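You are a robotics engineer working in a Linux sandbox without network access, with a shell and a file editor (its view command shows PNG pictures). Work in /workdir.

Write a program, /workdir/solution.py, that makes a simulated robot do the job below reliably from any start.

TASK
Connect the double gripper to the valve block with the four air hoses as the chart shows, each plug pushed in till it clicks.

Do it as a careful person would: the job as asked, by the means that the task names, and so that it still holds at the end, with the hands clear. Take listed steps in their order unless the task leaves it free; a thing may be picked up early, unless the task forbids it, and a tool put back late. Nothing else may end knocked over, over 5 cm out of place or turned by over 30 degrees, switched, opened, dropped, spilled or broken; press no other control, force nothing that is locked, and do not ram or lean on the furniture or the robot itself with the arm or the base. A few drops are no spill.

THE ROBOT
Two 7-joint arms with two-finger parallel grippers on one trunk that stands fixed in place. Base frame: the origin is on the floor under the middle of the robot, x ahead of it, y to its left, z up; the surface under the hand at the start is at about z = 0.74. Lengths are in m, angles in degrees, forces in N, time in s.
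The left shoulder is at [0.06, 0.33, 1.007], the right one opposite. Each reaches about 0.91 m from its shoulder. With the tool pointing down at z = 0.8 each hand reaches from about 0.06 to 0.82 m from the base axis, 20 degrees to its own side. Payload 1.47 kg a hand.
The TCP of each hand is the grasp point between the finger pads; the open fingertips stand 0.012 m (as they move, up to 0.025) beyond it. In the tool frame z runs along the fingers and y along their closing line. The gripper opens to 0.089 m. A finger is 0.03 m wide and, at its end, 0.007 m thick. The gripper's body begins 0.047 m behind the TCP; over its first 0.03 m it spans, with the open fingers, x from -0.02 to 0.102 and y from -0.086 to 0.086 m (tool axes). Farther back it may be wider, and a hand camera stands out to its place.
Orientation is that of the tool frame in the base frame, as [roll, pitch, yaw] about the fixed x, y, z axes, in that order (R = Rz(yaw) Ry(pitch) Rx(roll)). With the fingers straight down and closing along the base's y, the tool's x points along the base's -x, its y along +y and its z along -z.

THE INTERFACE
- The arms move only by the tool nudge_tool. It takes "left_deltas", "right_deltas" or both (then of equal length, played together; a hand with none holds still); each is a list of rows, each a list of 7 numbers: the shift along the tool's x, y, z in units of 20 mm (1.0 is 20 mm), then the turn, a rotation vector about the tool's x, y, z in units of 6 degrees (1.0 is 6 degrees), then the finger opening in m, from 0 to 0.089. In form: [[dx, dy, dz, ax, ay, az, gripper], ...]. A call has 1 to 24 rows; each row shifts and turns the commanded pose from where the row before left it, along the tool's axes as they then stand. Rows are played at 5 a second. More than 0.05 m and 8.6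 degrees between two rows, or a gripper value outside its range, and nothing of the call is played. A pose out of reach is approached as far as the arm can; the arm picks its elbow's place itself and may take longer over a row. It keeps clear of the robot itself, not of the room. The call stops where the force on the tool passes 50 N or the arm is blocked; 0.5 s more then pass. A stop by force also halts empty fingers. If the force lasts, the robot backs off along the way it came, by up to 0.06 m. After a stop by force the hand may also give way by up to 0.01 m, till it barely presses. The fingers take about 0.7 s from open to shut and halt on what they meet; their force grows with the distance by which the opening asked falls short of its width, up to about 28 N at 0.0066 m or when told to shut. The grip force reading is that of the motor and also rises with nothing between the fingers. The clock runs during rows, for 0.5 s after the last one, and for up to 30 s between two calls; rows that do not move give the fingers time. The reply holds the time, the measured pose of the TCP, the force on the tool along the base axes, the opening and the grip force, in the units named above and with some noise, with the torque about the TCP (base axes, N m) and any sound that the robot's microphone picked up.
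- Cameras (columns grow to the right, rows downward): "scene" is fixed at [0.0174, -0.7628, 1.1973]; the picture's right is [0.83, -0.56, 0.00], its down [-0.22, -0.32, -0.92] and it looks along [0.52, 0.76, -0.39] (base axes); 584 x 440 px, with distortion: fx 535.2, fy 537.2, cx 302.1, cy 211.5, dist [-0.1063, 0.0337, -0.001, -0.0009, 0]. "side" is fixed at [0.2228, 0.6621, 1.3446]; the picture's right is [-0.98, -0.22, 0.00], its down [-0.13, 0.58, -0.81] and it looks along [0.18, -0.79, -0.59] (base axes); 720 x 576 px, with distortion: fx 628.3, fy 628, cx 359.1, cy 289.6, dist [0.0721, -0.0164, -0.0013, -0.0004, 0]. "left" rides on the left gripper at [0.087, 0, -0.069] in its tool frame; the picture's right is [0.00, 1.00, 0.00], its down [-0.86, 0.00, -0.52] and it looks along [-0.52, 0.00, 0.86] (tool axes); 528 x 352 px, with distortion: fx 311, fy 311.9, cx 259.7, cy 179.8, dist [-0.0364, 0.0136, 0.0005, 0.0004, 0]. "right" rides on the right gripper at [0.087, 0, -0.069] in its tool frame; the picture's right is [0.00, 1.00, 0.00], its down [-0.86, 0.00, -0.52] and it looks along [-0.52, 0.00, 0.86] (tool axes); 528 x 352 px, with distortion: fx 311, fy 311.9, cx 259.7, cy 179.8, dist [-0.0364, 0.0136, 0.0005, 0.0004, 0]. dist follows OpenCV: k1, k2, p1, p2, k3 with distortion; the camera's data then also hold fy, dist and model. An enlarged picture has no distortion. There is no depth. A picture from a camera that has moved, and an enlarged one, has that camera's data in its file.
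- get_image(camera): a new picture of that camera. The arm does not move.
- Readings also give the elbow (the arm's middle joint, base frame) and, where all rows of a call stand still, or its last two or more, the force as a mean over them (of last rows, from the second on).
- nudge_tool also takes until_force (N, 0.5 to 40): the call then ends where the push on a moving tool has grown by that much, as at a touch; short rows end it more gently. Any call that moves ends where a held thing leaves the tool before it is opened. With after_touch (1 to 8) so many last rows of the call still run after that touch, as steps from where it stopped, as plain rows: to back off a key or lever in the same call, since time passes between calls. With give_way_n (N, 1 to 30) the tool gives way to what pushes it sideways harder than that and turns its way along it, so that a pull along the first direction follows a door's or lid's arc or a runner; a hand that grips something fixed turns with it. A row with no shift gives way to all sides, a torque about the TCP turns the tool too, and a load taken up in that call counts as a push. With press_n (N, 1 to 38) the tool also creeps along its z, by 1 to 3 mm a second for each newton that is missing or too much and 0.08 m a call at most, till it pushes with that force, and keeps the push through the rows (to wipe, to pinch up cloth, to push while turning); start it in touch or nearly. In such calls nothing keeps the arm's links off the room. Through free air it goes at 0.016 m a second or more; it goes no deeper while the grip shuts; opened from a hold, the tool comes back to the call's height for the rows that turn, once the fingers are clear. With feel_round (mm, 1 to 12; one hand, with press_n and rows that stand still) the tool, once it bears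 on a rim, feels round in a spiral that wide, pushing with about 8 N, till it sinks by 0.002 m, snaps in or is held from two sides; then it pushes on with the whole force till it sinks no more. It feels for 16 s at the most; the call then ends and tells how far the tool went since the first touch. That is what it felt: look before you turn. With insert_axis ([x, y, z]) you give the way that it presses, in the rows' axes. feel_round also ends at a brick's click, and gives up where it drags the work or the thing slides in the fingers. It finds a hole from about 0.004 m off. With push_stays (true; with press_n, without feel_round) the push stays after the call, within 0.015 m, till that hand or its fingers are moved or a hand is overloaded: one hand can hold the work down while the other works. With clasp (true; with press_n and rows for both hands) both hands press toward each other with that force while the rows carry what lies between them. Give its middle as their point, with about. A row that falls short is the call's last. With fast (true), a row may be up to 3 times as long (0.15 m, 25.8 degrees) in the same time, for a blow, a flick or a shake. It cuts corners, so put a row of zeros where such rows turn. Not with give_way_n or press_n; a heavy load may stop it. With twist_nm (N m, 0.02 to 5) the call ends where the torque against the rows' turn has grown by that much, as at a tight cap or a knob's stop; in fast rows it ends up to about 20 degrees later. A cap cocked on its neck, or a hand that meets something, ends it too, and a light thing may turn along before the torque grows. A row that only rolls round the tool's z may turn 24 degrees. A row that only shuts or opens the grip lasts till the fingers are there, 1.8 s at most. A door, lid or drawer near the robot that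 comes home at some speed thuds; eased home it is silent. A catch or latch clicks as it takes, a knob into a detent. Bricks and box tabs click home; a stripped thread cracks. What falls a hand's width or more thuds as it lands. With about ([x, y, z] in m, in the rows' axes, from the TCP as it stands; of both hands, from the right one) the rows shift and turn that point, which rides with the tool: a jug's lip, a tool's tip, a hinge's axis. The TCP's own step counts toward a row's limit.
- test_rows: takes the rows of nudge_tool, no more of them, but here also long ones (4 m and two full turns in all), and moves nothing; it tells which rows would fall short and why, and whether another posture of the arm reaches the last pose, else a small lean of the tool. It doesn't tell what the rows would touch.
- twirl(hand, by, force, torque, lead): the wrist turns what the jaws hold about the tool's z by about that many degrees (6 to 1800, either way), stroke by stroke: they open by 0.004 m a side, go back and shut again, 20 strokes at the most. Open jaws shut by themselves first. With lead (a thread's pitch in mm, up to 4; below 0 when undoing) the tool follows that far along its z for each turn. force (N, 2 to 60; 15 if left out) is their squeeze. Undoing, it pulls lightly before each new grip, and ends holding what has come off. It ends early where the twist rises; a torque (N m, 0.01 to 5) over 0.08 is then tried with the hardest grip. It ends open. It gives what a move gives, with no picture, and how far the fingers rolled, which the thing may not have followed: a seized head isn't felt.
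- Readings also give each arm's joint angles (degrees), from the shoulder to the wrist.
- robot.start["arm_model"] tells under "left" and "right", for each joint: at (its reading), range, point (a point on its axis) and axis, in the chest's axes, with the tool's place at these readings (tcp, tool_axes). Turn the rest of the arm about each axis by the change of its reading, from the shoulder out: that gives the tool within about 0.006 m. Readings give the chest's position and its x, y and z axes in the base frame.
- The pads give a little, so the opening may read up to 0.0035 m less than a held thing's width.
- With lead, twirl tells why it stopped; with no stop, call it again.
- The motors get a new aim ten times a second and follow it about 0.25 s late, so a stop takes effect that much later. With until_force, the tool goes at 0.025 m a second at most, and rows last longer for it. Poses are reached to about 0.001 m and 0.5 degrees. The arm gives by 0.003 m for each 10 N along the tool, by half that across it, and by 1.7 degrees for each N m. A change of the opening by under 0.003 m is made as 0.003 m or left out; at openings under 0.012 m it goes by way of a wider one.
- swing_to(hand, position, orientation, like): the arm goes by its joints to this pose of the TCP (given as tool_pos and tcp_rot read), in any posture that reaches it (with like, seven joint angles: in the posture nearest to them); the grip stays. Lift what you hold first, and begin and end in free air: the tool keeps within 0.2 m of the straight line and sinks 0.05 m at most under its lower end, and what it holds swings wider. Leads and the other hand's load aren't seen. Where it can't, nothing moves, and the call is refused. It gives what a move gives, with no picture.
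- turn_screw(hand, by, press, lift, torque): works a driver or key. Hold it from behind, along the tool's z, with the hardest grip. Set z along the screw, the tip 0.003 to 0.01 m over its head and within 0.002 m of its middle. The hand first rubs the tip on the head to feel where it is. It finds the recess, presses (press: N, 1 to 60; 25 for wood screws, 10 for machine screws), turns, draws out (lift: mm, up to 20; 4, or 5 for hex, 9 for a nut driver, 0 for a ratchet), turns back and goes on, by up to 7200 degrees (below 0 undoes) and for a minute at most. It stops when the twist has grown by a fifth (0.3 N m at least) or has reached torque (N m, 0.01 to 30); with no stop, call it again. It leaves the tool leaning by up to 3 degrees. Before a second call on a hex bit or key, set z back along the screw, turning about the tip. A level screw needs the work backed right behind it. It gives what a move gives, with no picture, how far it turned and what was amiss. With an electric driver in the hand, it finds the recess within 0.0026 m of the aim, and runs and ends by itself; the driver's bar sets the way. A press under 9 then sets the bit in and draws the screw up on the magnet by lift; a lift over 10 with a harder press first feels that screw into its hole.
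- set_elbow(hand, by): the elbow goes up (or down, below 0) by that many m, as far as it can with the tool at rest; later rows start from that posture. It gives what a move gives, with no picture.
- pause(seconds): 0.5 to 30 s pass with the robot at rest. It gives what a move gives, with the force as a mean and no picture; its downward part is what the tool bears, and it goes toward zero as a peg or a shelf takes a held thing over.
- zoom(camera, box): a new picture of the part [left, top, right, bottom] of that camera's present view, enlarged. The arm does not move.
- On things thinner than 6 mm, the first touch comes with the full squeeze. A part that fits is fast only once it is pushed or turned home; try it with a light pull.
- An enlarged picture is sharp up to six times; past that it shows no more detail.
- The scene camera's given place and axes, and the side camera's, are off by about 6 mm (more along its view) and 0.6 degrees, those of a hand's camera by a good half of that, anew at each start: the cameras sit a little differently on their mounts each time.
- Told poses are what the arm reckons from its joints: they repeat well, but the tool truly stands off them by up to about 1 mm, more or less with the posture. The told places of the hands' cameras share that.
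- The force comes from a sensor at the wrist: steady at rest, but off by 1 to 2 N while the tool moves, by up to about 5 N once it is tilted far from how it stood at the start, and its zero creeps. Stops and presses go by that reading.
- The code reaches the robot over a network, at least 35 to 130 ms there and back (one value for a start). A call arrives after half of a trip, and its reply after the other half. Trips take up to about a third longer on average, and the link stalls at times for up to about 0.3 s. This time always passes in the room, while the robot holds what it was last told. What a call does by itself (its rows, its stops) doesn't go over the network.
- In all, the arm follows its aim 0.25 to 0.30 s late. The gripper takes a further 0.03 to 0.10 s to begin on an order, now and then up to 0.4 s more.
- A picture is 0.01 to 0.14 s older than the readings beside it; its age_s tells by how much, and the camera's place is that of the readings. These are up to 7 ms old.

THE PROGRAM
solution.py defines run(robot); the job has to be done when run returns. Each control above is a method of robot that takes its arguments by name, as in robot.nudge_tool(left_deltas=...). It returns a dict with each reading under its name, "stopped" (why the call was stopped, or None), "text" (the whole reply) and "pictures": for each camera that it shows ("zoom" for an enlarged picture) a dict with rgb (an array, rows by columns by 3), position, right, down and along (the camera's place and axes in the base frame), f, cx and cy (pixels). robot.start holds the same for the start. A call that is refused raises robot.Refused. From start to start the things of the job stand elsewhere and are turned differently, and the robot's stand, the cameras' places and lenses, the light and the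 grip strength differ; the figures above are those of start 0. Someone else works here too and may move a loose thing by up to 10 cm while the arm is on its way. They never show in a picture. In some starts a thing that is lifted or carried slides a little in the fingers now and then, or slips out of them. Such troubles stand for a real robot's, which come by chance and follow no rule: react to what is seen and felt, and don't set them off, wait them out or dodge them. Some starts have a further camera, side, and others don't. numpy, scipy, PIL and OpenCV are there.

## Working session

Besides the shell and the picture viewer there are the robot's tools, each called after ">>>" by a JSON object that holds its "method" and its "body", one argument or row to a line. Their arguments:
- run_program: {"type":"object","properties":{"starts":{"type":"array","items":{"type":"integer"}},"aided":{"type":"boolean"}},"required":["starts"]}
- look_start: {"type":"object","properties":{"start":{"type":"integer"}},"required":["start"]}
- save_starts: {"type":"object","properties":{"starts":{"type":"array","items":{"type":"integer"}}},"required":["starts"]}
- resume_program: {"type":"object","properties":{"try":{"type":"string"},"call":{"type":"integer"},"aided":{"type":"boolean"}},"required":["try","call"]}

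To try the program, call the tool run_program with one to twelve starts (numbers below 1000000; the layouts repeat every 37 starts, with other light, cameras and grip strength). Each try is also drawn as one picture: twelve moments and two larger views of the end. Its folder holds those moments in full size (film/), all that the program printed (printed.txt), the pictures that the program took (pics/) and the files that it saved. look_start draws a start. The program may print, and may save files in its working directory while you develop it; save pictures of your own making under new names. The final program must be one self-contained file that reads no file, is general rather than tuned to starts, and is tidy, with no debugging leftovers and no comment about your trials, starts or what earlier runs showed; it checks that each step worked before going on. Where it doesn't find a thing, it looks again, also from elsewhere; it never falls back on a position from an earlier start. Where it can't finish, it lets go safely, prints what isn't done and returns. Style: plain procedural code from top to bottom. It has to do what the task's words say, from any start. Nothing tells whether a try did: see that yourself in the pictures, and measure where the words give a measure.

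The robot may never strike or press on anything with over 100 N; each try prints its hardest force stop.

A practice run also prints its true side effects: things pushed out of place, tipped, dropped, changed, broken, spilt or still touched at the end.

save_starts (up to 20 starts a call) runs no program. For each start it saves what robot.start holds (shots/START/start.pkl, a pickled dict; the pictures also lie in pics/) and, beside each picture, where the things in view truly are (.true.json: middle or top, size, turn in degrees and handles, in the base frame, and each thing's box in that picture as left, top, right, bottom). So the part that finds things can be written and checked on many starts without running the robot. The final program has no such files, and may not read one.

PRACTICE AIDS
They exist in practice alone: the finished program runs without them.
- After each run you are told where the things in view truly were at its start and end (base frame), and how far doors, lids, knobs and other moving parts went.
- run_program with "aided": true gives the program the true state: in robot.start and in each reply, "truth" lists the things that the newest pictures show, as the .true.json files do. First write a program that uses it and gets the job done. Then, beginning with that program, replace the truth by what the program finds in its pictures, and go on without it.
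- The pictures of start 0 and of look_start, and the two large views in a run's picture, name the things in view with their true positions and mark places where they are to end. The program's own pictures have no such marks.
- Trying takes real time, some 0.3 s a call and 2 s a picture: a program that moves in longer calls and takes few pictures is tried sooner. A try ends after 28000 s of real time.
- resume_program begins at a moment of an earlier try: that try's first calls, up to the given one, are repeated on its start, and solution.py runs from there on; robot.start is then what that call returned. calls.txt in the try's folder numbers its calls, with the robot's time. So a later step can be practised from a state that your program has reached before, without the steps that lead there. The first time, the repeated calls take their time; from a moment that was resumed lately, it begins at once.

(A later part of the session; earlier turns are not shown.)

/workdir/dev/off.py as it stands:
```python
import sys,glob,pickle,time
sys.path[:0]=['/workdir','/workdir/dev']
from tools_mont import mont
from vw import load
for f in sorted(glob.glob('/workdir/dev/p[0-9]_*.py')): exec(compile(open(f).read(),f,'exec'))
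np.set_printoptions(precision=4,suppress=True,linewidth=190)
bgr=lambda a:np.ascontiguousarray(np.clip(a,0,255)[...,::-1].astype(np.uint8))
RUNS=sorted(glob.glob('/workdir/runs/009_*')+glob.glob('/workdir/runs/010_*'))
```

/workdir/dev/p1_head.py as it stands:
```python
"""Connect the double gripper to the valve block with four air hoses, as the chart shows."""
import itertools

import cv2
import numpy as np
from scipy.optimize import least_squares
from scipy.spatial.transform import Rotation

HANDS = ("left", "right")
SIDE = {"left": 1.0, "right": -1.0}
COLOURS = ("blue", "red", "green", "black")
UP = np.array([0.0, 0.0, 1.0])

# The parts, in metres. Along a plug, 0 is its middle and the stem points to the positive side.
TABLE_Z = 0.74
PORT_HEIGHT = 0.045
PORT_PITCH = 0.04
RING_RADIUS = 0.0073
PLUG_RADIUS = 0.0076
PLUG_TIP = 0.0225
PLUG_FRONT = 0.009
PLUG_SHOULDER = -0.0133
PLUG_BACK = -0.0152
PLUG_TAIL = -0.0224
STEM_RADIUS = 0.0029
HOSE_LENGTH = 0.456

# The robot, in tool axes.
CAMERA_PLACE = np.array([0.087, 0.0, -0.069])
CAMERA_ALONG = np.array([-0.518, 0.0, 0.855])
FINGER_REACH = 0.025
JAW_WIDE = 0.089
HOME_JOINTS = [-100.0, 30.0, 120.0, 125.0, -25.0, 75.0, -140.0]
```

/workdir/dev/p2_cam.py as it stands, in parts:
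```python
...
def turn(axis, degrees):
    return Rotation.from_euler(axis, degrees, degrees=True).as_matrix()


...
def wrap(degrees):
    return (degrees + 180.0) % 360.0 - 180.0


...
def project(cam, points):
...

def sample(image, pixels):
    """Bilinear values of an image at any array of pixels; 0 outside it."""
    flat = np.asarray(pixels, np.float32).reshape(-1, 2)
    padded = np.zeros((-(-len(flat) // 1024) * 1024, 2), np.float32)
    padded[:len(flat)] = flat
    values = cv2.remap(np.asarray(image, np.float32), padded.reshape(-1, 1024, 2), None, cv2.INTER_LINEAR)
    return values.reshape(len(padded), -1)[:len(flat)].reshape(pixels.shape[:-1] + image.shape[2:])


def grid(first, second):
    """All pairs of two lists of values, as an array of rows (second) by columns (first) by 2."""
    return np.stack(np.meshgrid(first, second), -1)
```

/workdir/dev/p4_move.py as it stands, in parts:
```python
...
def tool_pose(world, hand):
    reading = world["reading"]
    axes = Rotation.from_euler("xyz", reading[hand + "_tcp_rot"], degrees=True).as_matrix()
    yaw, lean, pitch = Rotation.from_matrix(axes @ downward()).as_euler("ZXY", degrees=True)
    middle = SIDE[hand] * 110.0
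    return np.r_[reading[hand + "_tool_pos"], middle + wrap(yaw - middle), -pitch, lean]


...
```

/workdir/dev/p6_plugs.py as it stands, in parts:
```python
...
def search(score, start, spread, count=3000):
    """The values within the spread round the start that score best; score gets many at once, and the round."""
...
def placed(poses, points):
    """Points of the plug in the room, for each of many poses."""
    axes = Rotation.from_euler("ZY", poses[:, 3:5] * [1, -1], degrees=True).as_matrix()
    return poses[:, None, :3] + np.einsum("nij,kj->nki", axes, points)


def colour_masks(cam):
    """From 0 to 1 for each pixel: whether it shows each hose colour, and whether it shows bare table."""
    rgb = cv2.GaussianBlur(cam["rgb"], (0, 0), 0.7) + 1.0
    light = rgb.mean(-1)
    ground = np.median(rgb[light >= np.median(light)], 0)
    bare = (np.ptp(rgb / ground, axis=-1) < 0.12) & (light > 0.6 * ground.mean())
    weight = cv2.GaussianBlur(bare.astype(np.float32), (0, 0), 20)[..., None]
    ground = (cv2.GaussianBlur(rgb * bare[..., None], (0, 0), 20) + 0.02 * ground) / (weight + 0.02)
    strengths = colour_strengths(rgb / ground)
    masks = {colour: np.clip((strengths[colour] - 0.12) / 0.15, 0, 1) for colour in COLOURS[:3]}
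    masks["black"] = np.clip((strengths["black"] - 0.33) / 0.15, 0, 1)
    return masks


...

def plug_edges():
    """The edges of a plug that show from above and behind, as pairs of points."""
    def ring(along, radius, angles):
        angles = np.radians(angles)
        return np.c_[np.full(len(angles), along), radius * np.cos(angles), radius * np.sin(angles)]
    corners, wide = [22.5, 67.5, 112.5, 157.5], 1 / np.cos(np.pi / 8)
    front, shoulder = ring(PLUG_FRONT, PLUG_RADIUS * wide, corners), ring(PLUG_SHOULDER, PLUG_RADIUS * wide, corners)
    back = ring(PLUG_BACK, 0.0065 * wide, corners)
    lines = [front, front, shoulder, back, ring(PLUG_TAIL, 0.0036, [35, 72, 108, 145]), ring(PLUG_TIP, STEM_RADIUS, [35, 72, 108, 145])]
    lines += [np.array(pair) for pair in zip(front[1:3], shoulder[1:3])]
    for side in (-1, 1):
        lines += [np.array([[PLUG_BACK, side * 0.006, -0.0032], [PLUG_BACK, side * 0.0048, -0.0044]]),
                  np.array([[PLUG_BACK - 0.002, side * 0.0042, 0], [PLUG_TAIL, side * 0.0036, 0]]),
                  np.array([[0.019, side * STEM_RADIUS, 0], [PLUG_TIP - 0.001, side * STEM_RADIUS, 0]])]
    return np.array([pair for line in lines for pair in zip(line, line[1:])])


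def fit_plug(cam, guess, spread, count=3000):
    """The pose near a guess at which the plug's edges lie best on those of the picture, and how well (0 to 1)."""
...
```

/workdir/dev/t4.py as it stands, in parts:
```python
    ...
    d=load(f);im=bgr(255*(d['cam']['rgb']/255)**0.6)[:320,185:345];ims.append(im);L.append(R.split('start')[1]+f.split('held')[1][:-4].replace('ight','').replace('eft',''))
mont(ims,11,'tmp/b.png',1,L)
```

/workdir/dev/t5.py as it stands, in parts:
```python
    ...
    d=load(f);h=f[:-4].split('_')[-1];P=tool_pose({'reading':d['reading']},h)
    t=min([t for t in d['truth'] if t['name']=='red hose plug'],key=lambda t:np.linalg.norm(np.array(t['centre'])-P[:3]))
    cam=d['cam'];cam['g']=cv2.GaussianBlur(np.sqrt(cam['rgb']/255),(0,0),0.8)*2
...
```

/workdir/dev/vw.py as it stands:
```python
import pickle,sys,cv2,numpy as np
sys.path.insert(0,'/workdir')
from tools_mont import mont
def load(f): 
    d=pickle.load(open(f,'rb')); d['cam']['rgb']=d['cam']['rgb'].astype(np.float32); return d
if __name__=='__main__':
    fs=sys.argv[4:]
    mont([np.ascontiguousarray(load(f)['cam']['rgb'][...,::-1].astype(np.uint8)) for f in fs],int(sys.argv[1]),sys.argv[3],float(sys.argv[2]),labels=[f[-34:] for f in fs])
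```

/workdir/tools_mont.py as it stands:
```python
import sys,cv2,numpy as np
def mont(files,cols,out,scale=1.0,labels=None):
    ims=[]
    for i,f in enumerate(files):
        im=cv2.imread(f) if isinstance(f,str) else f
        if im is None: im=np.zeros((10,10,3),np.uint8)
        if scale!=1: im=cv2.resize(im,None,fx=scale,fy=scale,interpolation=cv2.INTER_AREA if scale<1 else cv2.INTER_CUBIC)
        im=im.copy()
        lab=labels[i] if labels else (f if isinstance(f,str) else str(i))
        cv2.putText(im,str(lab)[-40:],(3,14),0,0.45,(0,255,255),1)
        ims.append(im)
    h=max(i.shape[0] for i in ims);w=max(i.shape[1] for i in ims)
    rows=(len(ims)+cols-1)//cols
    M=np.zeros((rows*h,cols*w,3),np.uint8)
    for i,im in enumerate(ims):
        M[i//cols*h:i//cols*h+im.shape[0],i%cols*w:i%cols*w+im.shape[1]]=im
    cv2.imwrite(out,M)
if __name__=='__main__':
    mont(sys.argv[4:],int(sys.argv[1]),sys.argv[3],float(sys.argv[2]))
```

```bash
cd /workdir && python3 - <<'EOF'
s=open('dev/p2_cam.py').read()
s=s.replace('''def sample(image, pixels):
    """Bilinear values of an image at any array of pixels; 0 outside it."""''','''def sample(image, pixels, outside=0.0):
    """Bilinear values of an image at any array of pixels."""''')
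s=s.replace("None, cv2.INTER_LINEAR)","None, cv2.INTER_LINEAR,\n                       borderValue=outside)")
open('dev/p2_cam.py','w').write(s)
s=open('dev/p6_plugs.py').read()
a=s.index('    masks = {colour: np.clip(');b=s.index('def plug_edges')
s=s[:a]+'''    return {colour: np.clip((strengths[colour] - least) / 0.15, 0, 1)
            for colour, least in zip(COLOURS, (0.24, 0.22, 0.15, 0.35))}


def plug_likeness(cam, mask, poses):
    """A body of the colour, clear of it at its sides and round its stem, with a hose of the colour behind it."""
    def shown(along, across, outside):
        flat = grid(along, across).reshape(-1, 2) / 1000
        pixels = project(cam, placed(poses, np.c_[flat, np.zeros(len(flat))]))
        return sample(mask, pixels, outside).reshape(len(poses), len(across), len(along))
    body = shown([-14, -9, -3, 3, 8], [-6.5, -2, 2, 6.5], 0).mean((1, 2))
    hose = shown([-27, -31, -35], [-3, -1.5, 0, 1.5, 3], 0).max(1).mean(1)
    sides = shown([-12, -3, 6], [-15, -11, 11, 15], 1).mean((1, 2))
    ends = shown([14, 19, 27, 32], [-5, 0, 5], 1).mean((1, 2)) + shown([-21, -25], [-7, 7], 1).mean((1, 2)) / 2
    return body * (0.5 + 0.5 * hose) - sides - 0.7 * ends


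def block_distance(blocks, points):
    """How far points lie outside the blocks and what stands on them; below 0 inside."""
    nearest = np.full(np.shape(points)[:-1], np.inf)
    for block in blocks.values():
        local = (points - np.r_[block[:2], TABLE_Z]) @ turn("z", block[3])
        for low, high in BLOCK_BOXES:
            beyond = np.maximum(low - local, local - high)
            nearest = np.minimum(nearest, np.linalg.norm(np.maximum(beyond, 0), axis=-1) + np.minimum(beyond.max(-1), 0))
    return nearest


def find_plugs(cam, blocks, middle, reach):
    """The plugs that lie on the table within reach of a place, as (likeness, colour, pose)."""
    step, height = 0.0015, TABLE_Z + PLUG_RADIUS
    floor = middle[:2] + grid(np.arange(-reach[0], reach[0], step), np.arange(-reach[1], reach[1], step))
    floor = np.dstack([floor, np.full(floor.shape[:2], height)])
    pixels, free = project(cam, floor), block_distance(blocks, floor) > 0.005
    found = []
    for colour, mask in colour_masks(cam).items():
        flat = sample(mask, pixels, 1)
        blob = (cv2.GaussianBlur(flat, (0, 0), 0.004 / step) - cv2.GaussianBlur(flat, (0, 0), 0.016 / step)) * free
        for spot in floor[(blob > 0.4) & (blob == cv2.dilate(blob, np.ones((15, 15))))]:
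            pose, likeness = search(lambda poses, _: plug_likeness(cam, mask, poses), np.r_[spot, 0, 0],
                                    np.array([0.007, 0.007, 0, 200, 0]), 1500)
            if likeness > 0.5 and block_distance(blocks, pose[:3]) > 0.004:
                found.append((likeness, colour, pose))
    return found


'''+s[b:]
s=s.replace("whether it shows each hose colour, and whether it shows bare table.","whether it shows each hose colour.")
open('dev/p6_plugs.py','w').write(s)
s=open('dev/p1_head.py').read()
s=s.replace('HOSE_LENGTH = 0.456\n','''HOSE_LENGTH = 0.456
# A block's base plate, body and top parts, from the table under the middle of its ports (x into it, y to the left).
BLOCK_BOXES = np.array([[[0.0, -0.1, 0.0], [0.09, 0.1, 0.009]],
                        [[0.0, -0.084, 0.0], [0.09, 0.084, 0.076]],
                        [[0.01, -0.084, 0.0], [0.09, 0.1, 0.055]],
                        [[0.014, -0.08, 0.0], [0.09, 0.08, 0.135]]])
''')
open('dev/p1_head.py','w').write(s)
EOF
cat > dev/t6.py <<'EOF'
exec(open('/workdir/dev/off.py').read())
def true_yaw(t,T):
    ts=[u for u in T if u['name']==t['name']];y=t['yaw']+90
    return y if np.sin(np.radians(y))*(t['centre'][1]-np.mean([u['centre'][1] for u in ts]))>0 else y+180
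for R in RUNS:
  best={};bad=[];t0=time.time()
  for h in HANDS:
    d=load(R+f'/over_{h}.pkl');B=d['blocks'];mid=(B['left']+B['right'])/2
    F=find_plugs(d['cam'],B,mid[:3]-[0.13,0,0],(0.23,0.56))
    T=[t for t in d['truth'] if 'plug' in t['name']]
    for s,c,p in F:
        ts=[t for t in T if t['name'].startswith(c)];e=[np.linalg.norm(np.array(t['centre'])-p[:3]) for t in ts];t=ts[int(np.argmin(e))]
        if min(e)<0.012: best[tuple(t['centre'])]=max(best.get(tuple(t['centre']),(0,)),(round(s,2),round(min(e)*1000),round(wrap(p[3]-true_yaw(t,T)))))
        else: bad.append('%s %.2f (%.3f %.3f)'%(c,s,*(p[:2]-mid[:2])))
  v=np.array(list(best.values()))
  print(R[-7:],'%.1fs'%(time.time()-t0),len(best),'min',v[:,0].min(),'err',np.abs(v[:,1:]).max(0),'BAD',bad)
EOF
python3 dev/t6.py | cut -c1-330
```

```text
start11 3.3s 8 min 0.6499999761581421 err [3. 6.] BAD ['black 0.61 (0.096 0.039)', 'black 0.61 (0.094 0.091)', 'black 0.58 (0.099 0.141)', 'black 0.67 (-0.008 -0.457)']
_start1 2.9s 8 min 0.7099999785423279 err [3. 5.] BAD ['black 0.63 (0.096 0.038)', 'black 0.63 (0.100 0.088)', 'black 0.51 (0.097 0.138)', 'black 0.62 (-0.010 -0.455)']
start16 3.2s 8 min 0.6800000071525574 err [2. 5.] BAD ['black 0.56 (0.095 0.141)', 'black 0.60 (-0.011 -0.459)']
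start28 3.1s 8 min 0.75 err [3. 3.] BAD ['black 0.61 (0.097 0.038)', 'black 0.56 (0.098 0.089)', 'black 0.50 (-0.010 -0.456)', 'black 0.62 (0.106 0.241)']
start36 3.1s 8 min 0.7799999713897705 err [2. 6.] BAD ['black 0.54 (0.098 0.140)', 'black 0.56 (-0.008 -0.456)', 'black 0.50 (0.104 0.192)']
_start5 3.6s 8 min 0.7099999785423279 err [4. 4.] BAD ['black 0.55 (-0.012 -0.451)']
_start9 3.2s 8 min 0.699999988079071 err [2. 7.] BAD ['black 0.51 (0.096 0.139)', 'black 0.55 (-0.011 -0.455)', 'black 0.57 (0.104 0.243)']
```

```bash
cd /workdir && cat >> dev/off.py <<'EOF'
def true_yaw(t,T):
    ts=[u for u in T if u['name']==t['name']];y=t['yaw']+90
    return y if np.sin(np.radians(y))*(t['centre'][1]-np.mean([u['centre'][1] for u in ts]))>0 else y+180
def overlay(cam,pose,k=1,g=0.6):
    im=cv2.resize(bgr(255*(cam['rgb']/255)**g),None,fx=k,fy=k,interpolation=cv2.INTER_CUBIC)
    E=plug_edges();P=project(cam,placed(pose[None],E.reshape(-1,3))[0]).reshape(-1,2,2)
    for s in (P+.5)*k-.5: cv2.polylines(im,[np.round(s*16).astype(np.int32)],False,(0,255,255),1,cv2.LINE_AA,4)
    return im
EOF
cat > dev/t7.py <<'EOF'
exec(open('/workdir/dev/off.py').read())
ims=[];L=[];rows=[];rng=np.random.default_rng(1)
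for R in RUNS:
  for f in sorted(glob.glob(R+'/held_*')):
    d=load(f);h=f[:-4].split('_')[-1];P=tool_pose({'reading':d['reading']},h)
    t=min([t for t in d['truth'] if t['name']==d['col']+' hose plug'],key=lambda t:np.linalg.norm(np.array(t['centre'])-P[:3]))
    cam=d['cam'];A=turn('z',P[3])
    cam=dict(cam,pos=(cam['pos']-P[:3])@A,axes=cam['axes']@A)
    o=[]
    for k in range(3):
        g=np.r_[0.011,0,-0.0194,0,0]+(rng.uniform(-1,1,5)*[.004,0,.004,0,10] if k else 0)
        t0=time.time();p,s=fit_plug(cam,g,np.array([0.009,0.0025,0.009,1,25]),int(sys.argv[1]));t0=time.time()-t0
        o.append(np.r_[p[:3]*1000,p[4],placed(p[None],np.array([[PLUG_TIP,0,0]]))[0,0,2]*1000,s*100]);
        if k==0: ims.append(overlay(cam,p)[:320,185:345]);L.append(f.split('start')[1][:-4].replace('/held',''))
    o=np.array(o);rows.append(o)
    print(L[-1].ljust(15),o[0].round(1),'tip',o[:,4].round(1),o[:,5].round())
print(t0);mont(ims,11,'tmp/b.png',1,L)
EOF
python3 dev/t7.py 6000
```

```text
11_black_left   [ 12.3  -0.9 -19.6   1.5 -19.   64.1] tip [-19.  -18.8 -19.1] [64. 64. 64.]
11_black_right  [ 12.    0.3 -21.5   0.7 -21.2  74.7] tip [-21.2 -21.3 -21.1] [75. 75. 75.]
11_red_left     [ 12.5  -0.9 -19.9   1.5 -19.3  67.6] tip [-19.3 -19.3 -19.3] [68. 68. 67.]
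11_red_right    [ 12.7   0.2 -21.2   1.1 -20.8  73.4] tip [-20.8 -20.7 -20.7] [73. 73. 73.]
1_red_left      [ 11.3   0.2 -20.    0.7 -19.7  62.8] tip [-19.7 -19.5 -19.7] [63. 63. 63.]
1_red_right     [ 11.4  -0.2 -19.9   1.  -19.5  70.6] tip [-19.5 -19.6 -19.7] [71. 70. 70.]
16_red_left     [ 12.3  -0.9 -20.3   1.1 -19.9  65.4] tip [-19.9 -20.2 -19.7] [65. 66. 65.]
16_red_right    [ 11.4   0.  -21.3   1.3 -20.8  71.9] tip [-20.8 -20.7 -20.6] [72. 73. 73.]
28_red_left     [ 10.9   0.9 -20.1   1.4 -19.6  70.2] tip [-19.6 -19.4 -19.1] [70. 70. 71.]
28_red_right    [ 11.6   0.8 -20.3   0.6 -20.1  69.1] tip [-20.1 -20.  -19.8] [69. 72. 72.]
36_black_left   [ 11.8  -0.2 -18.7   0.4 -18.6  70.7] tip [-18.6 -18.8 -18.9] [71. 70. 70.]
36_black_right  [ 11.6   0.3 -22.4   0.4 -22.2  67.4] tip [-22.2 -22.  -22.3] [67. 69. 69.]
36_red_left     [ 12.9  -0.1 -19.9   0.6 -19.7  69.6] tip [-19.7 -19.5 -19.8] [70. 67. 70.]
36_red_right    [ 11.1   0.3 -20.1   1.  -19.8  70.7] tip [-19.8 -20.1 -20. ] [71. 71. 71.]
5_black_left    [ 10.5   1.7 -20.    0.5 -19.8  63.5] tip [-19.8 -19.6 -19.4] [64. 64. 64.]
5_black_right   [ 10.2   0.3 -20.2   0.8 -19.9  73.5] tip [-19.9 -19.1 -19.9] [73. 71. 73.]
5_red_left      [ 10.6   1.7 -19.5   0.3 -19.4  65.5] tip [-19.4 -20.1 -19.9] [65. 67. 67.]
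5_red_right     [  9.6   0.2 -19.7   0.7 -19.4  73. ] tip [-19.4 -18.9 -19.2] [73. 73. 74.]
9_black_left    [ 11.8  -1.1 -19.8   1.1 -19.4  63.3] tip [-19.4 -19.3 -19.2] [63. 63. 63.]
9_black_right   [ 13.2   0.7 -21.    1.7 -20.3  69.9] tip [-20.3 -20.2 -20.1] [70. 71. 71.]
9_red_left      [ 13.3  -0.7 -21.5   0.3 -21.4  62.8] tip [-21.4 -20.1 -20.4] [63. 65. 64.]
9_red_right     [ 13.    0.7 -20.9   0.9 -20.6  70.3] tip [-20.6 -20.5 -20.4] [70. 71. 70.]
0.23439908027648926
```

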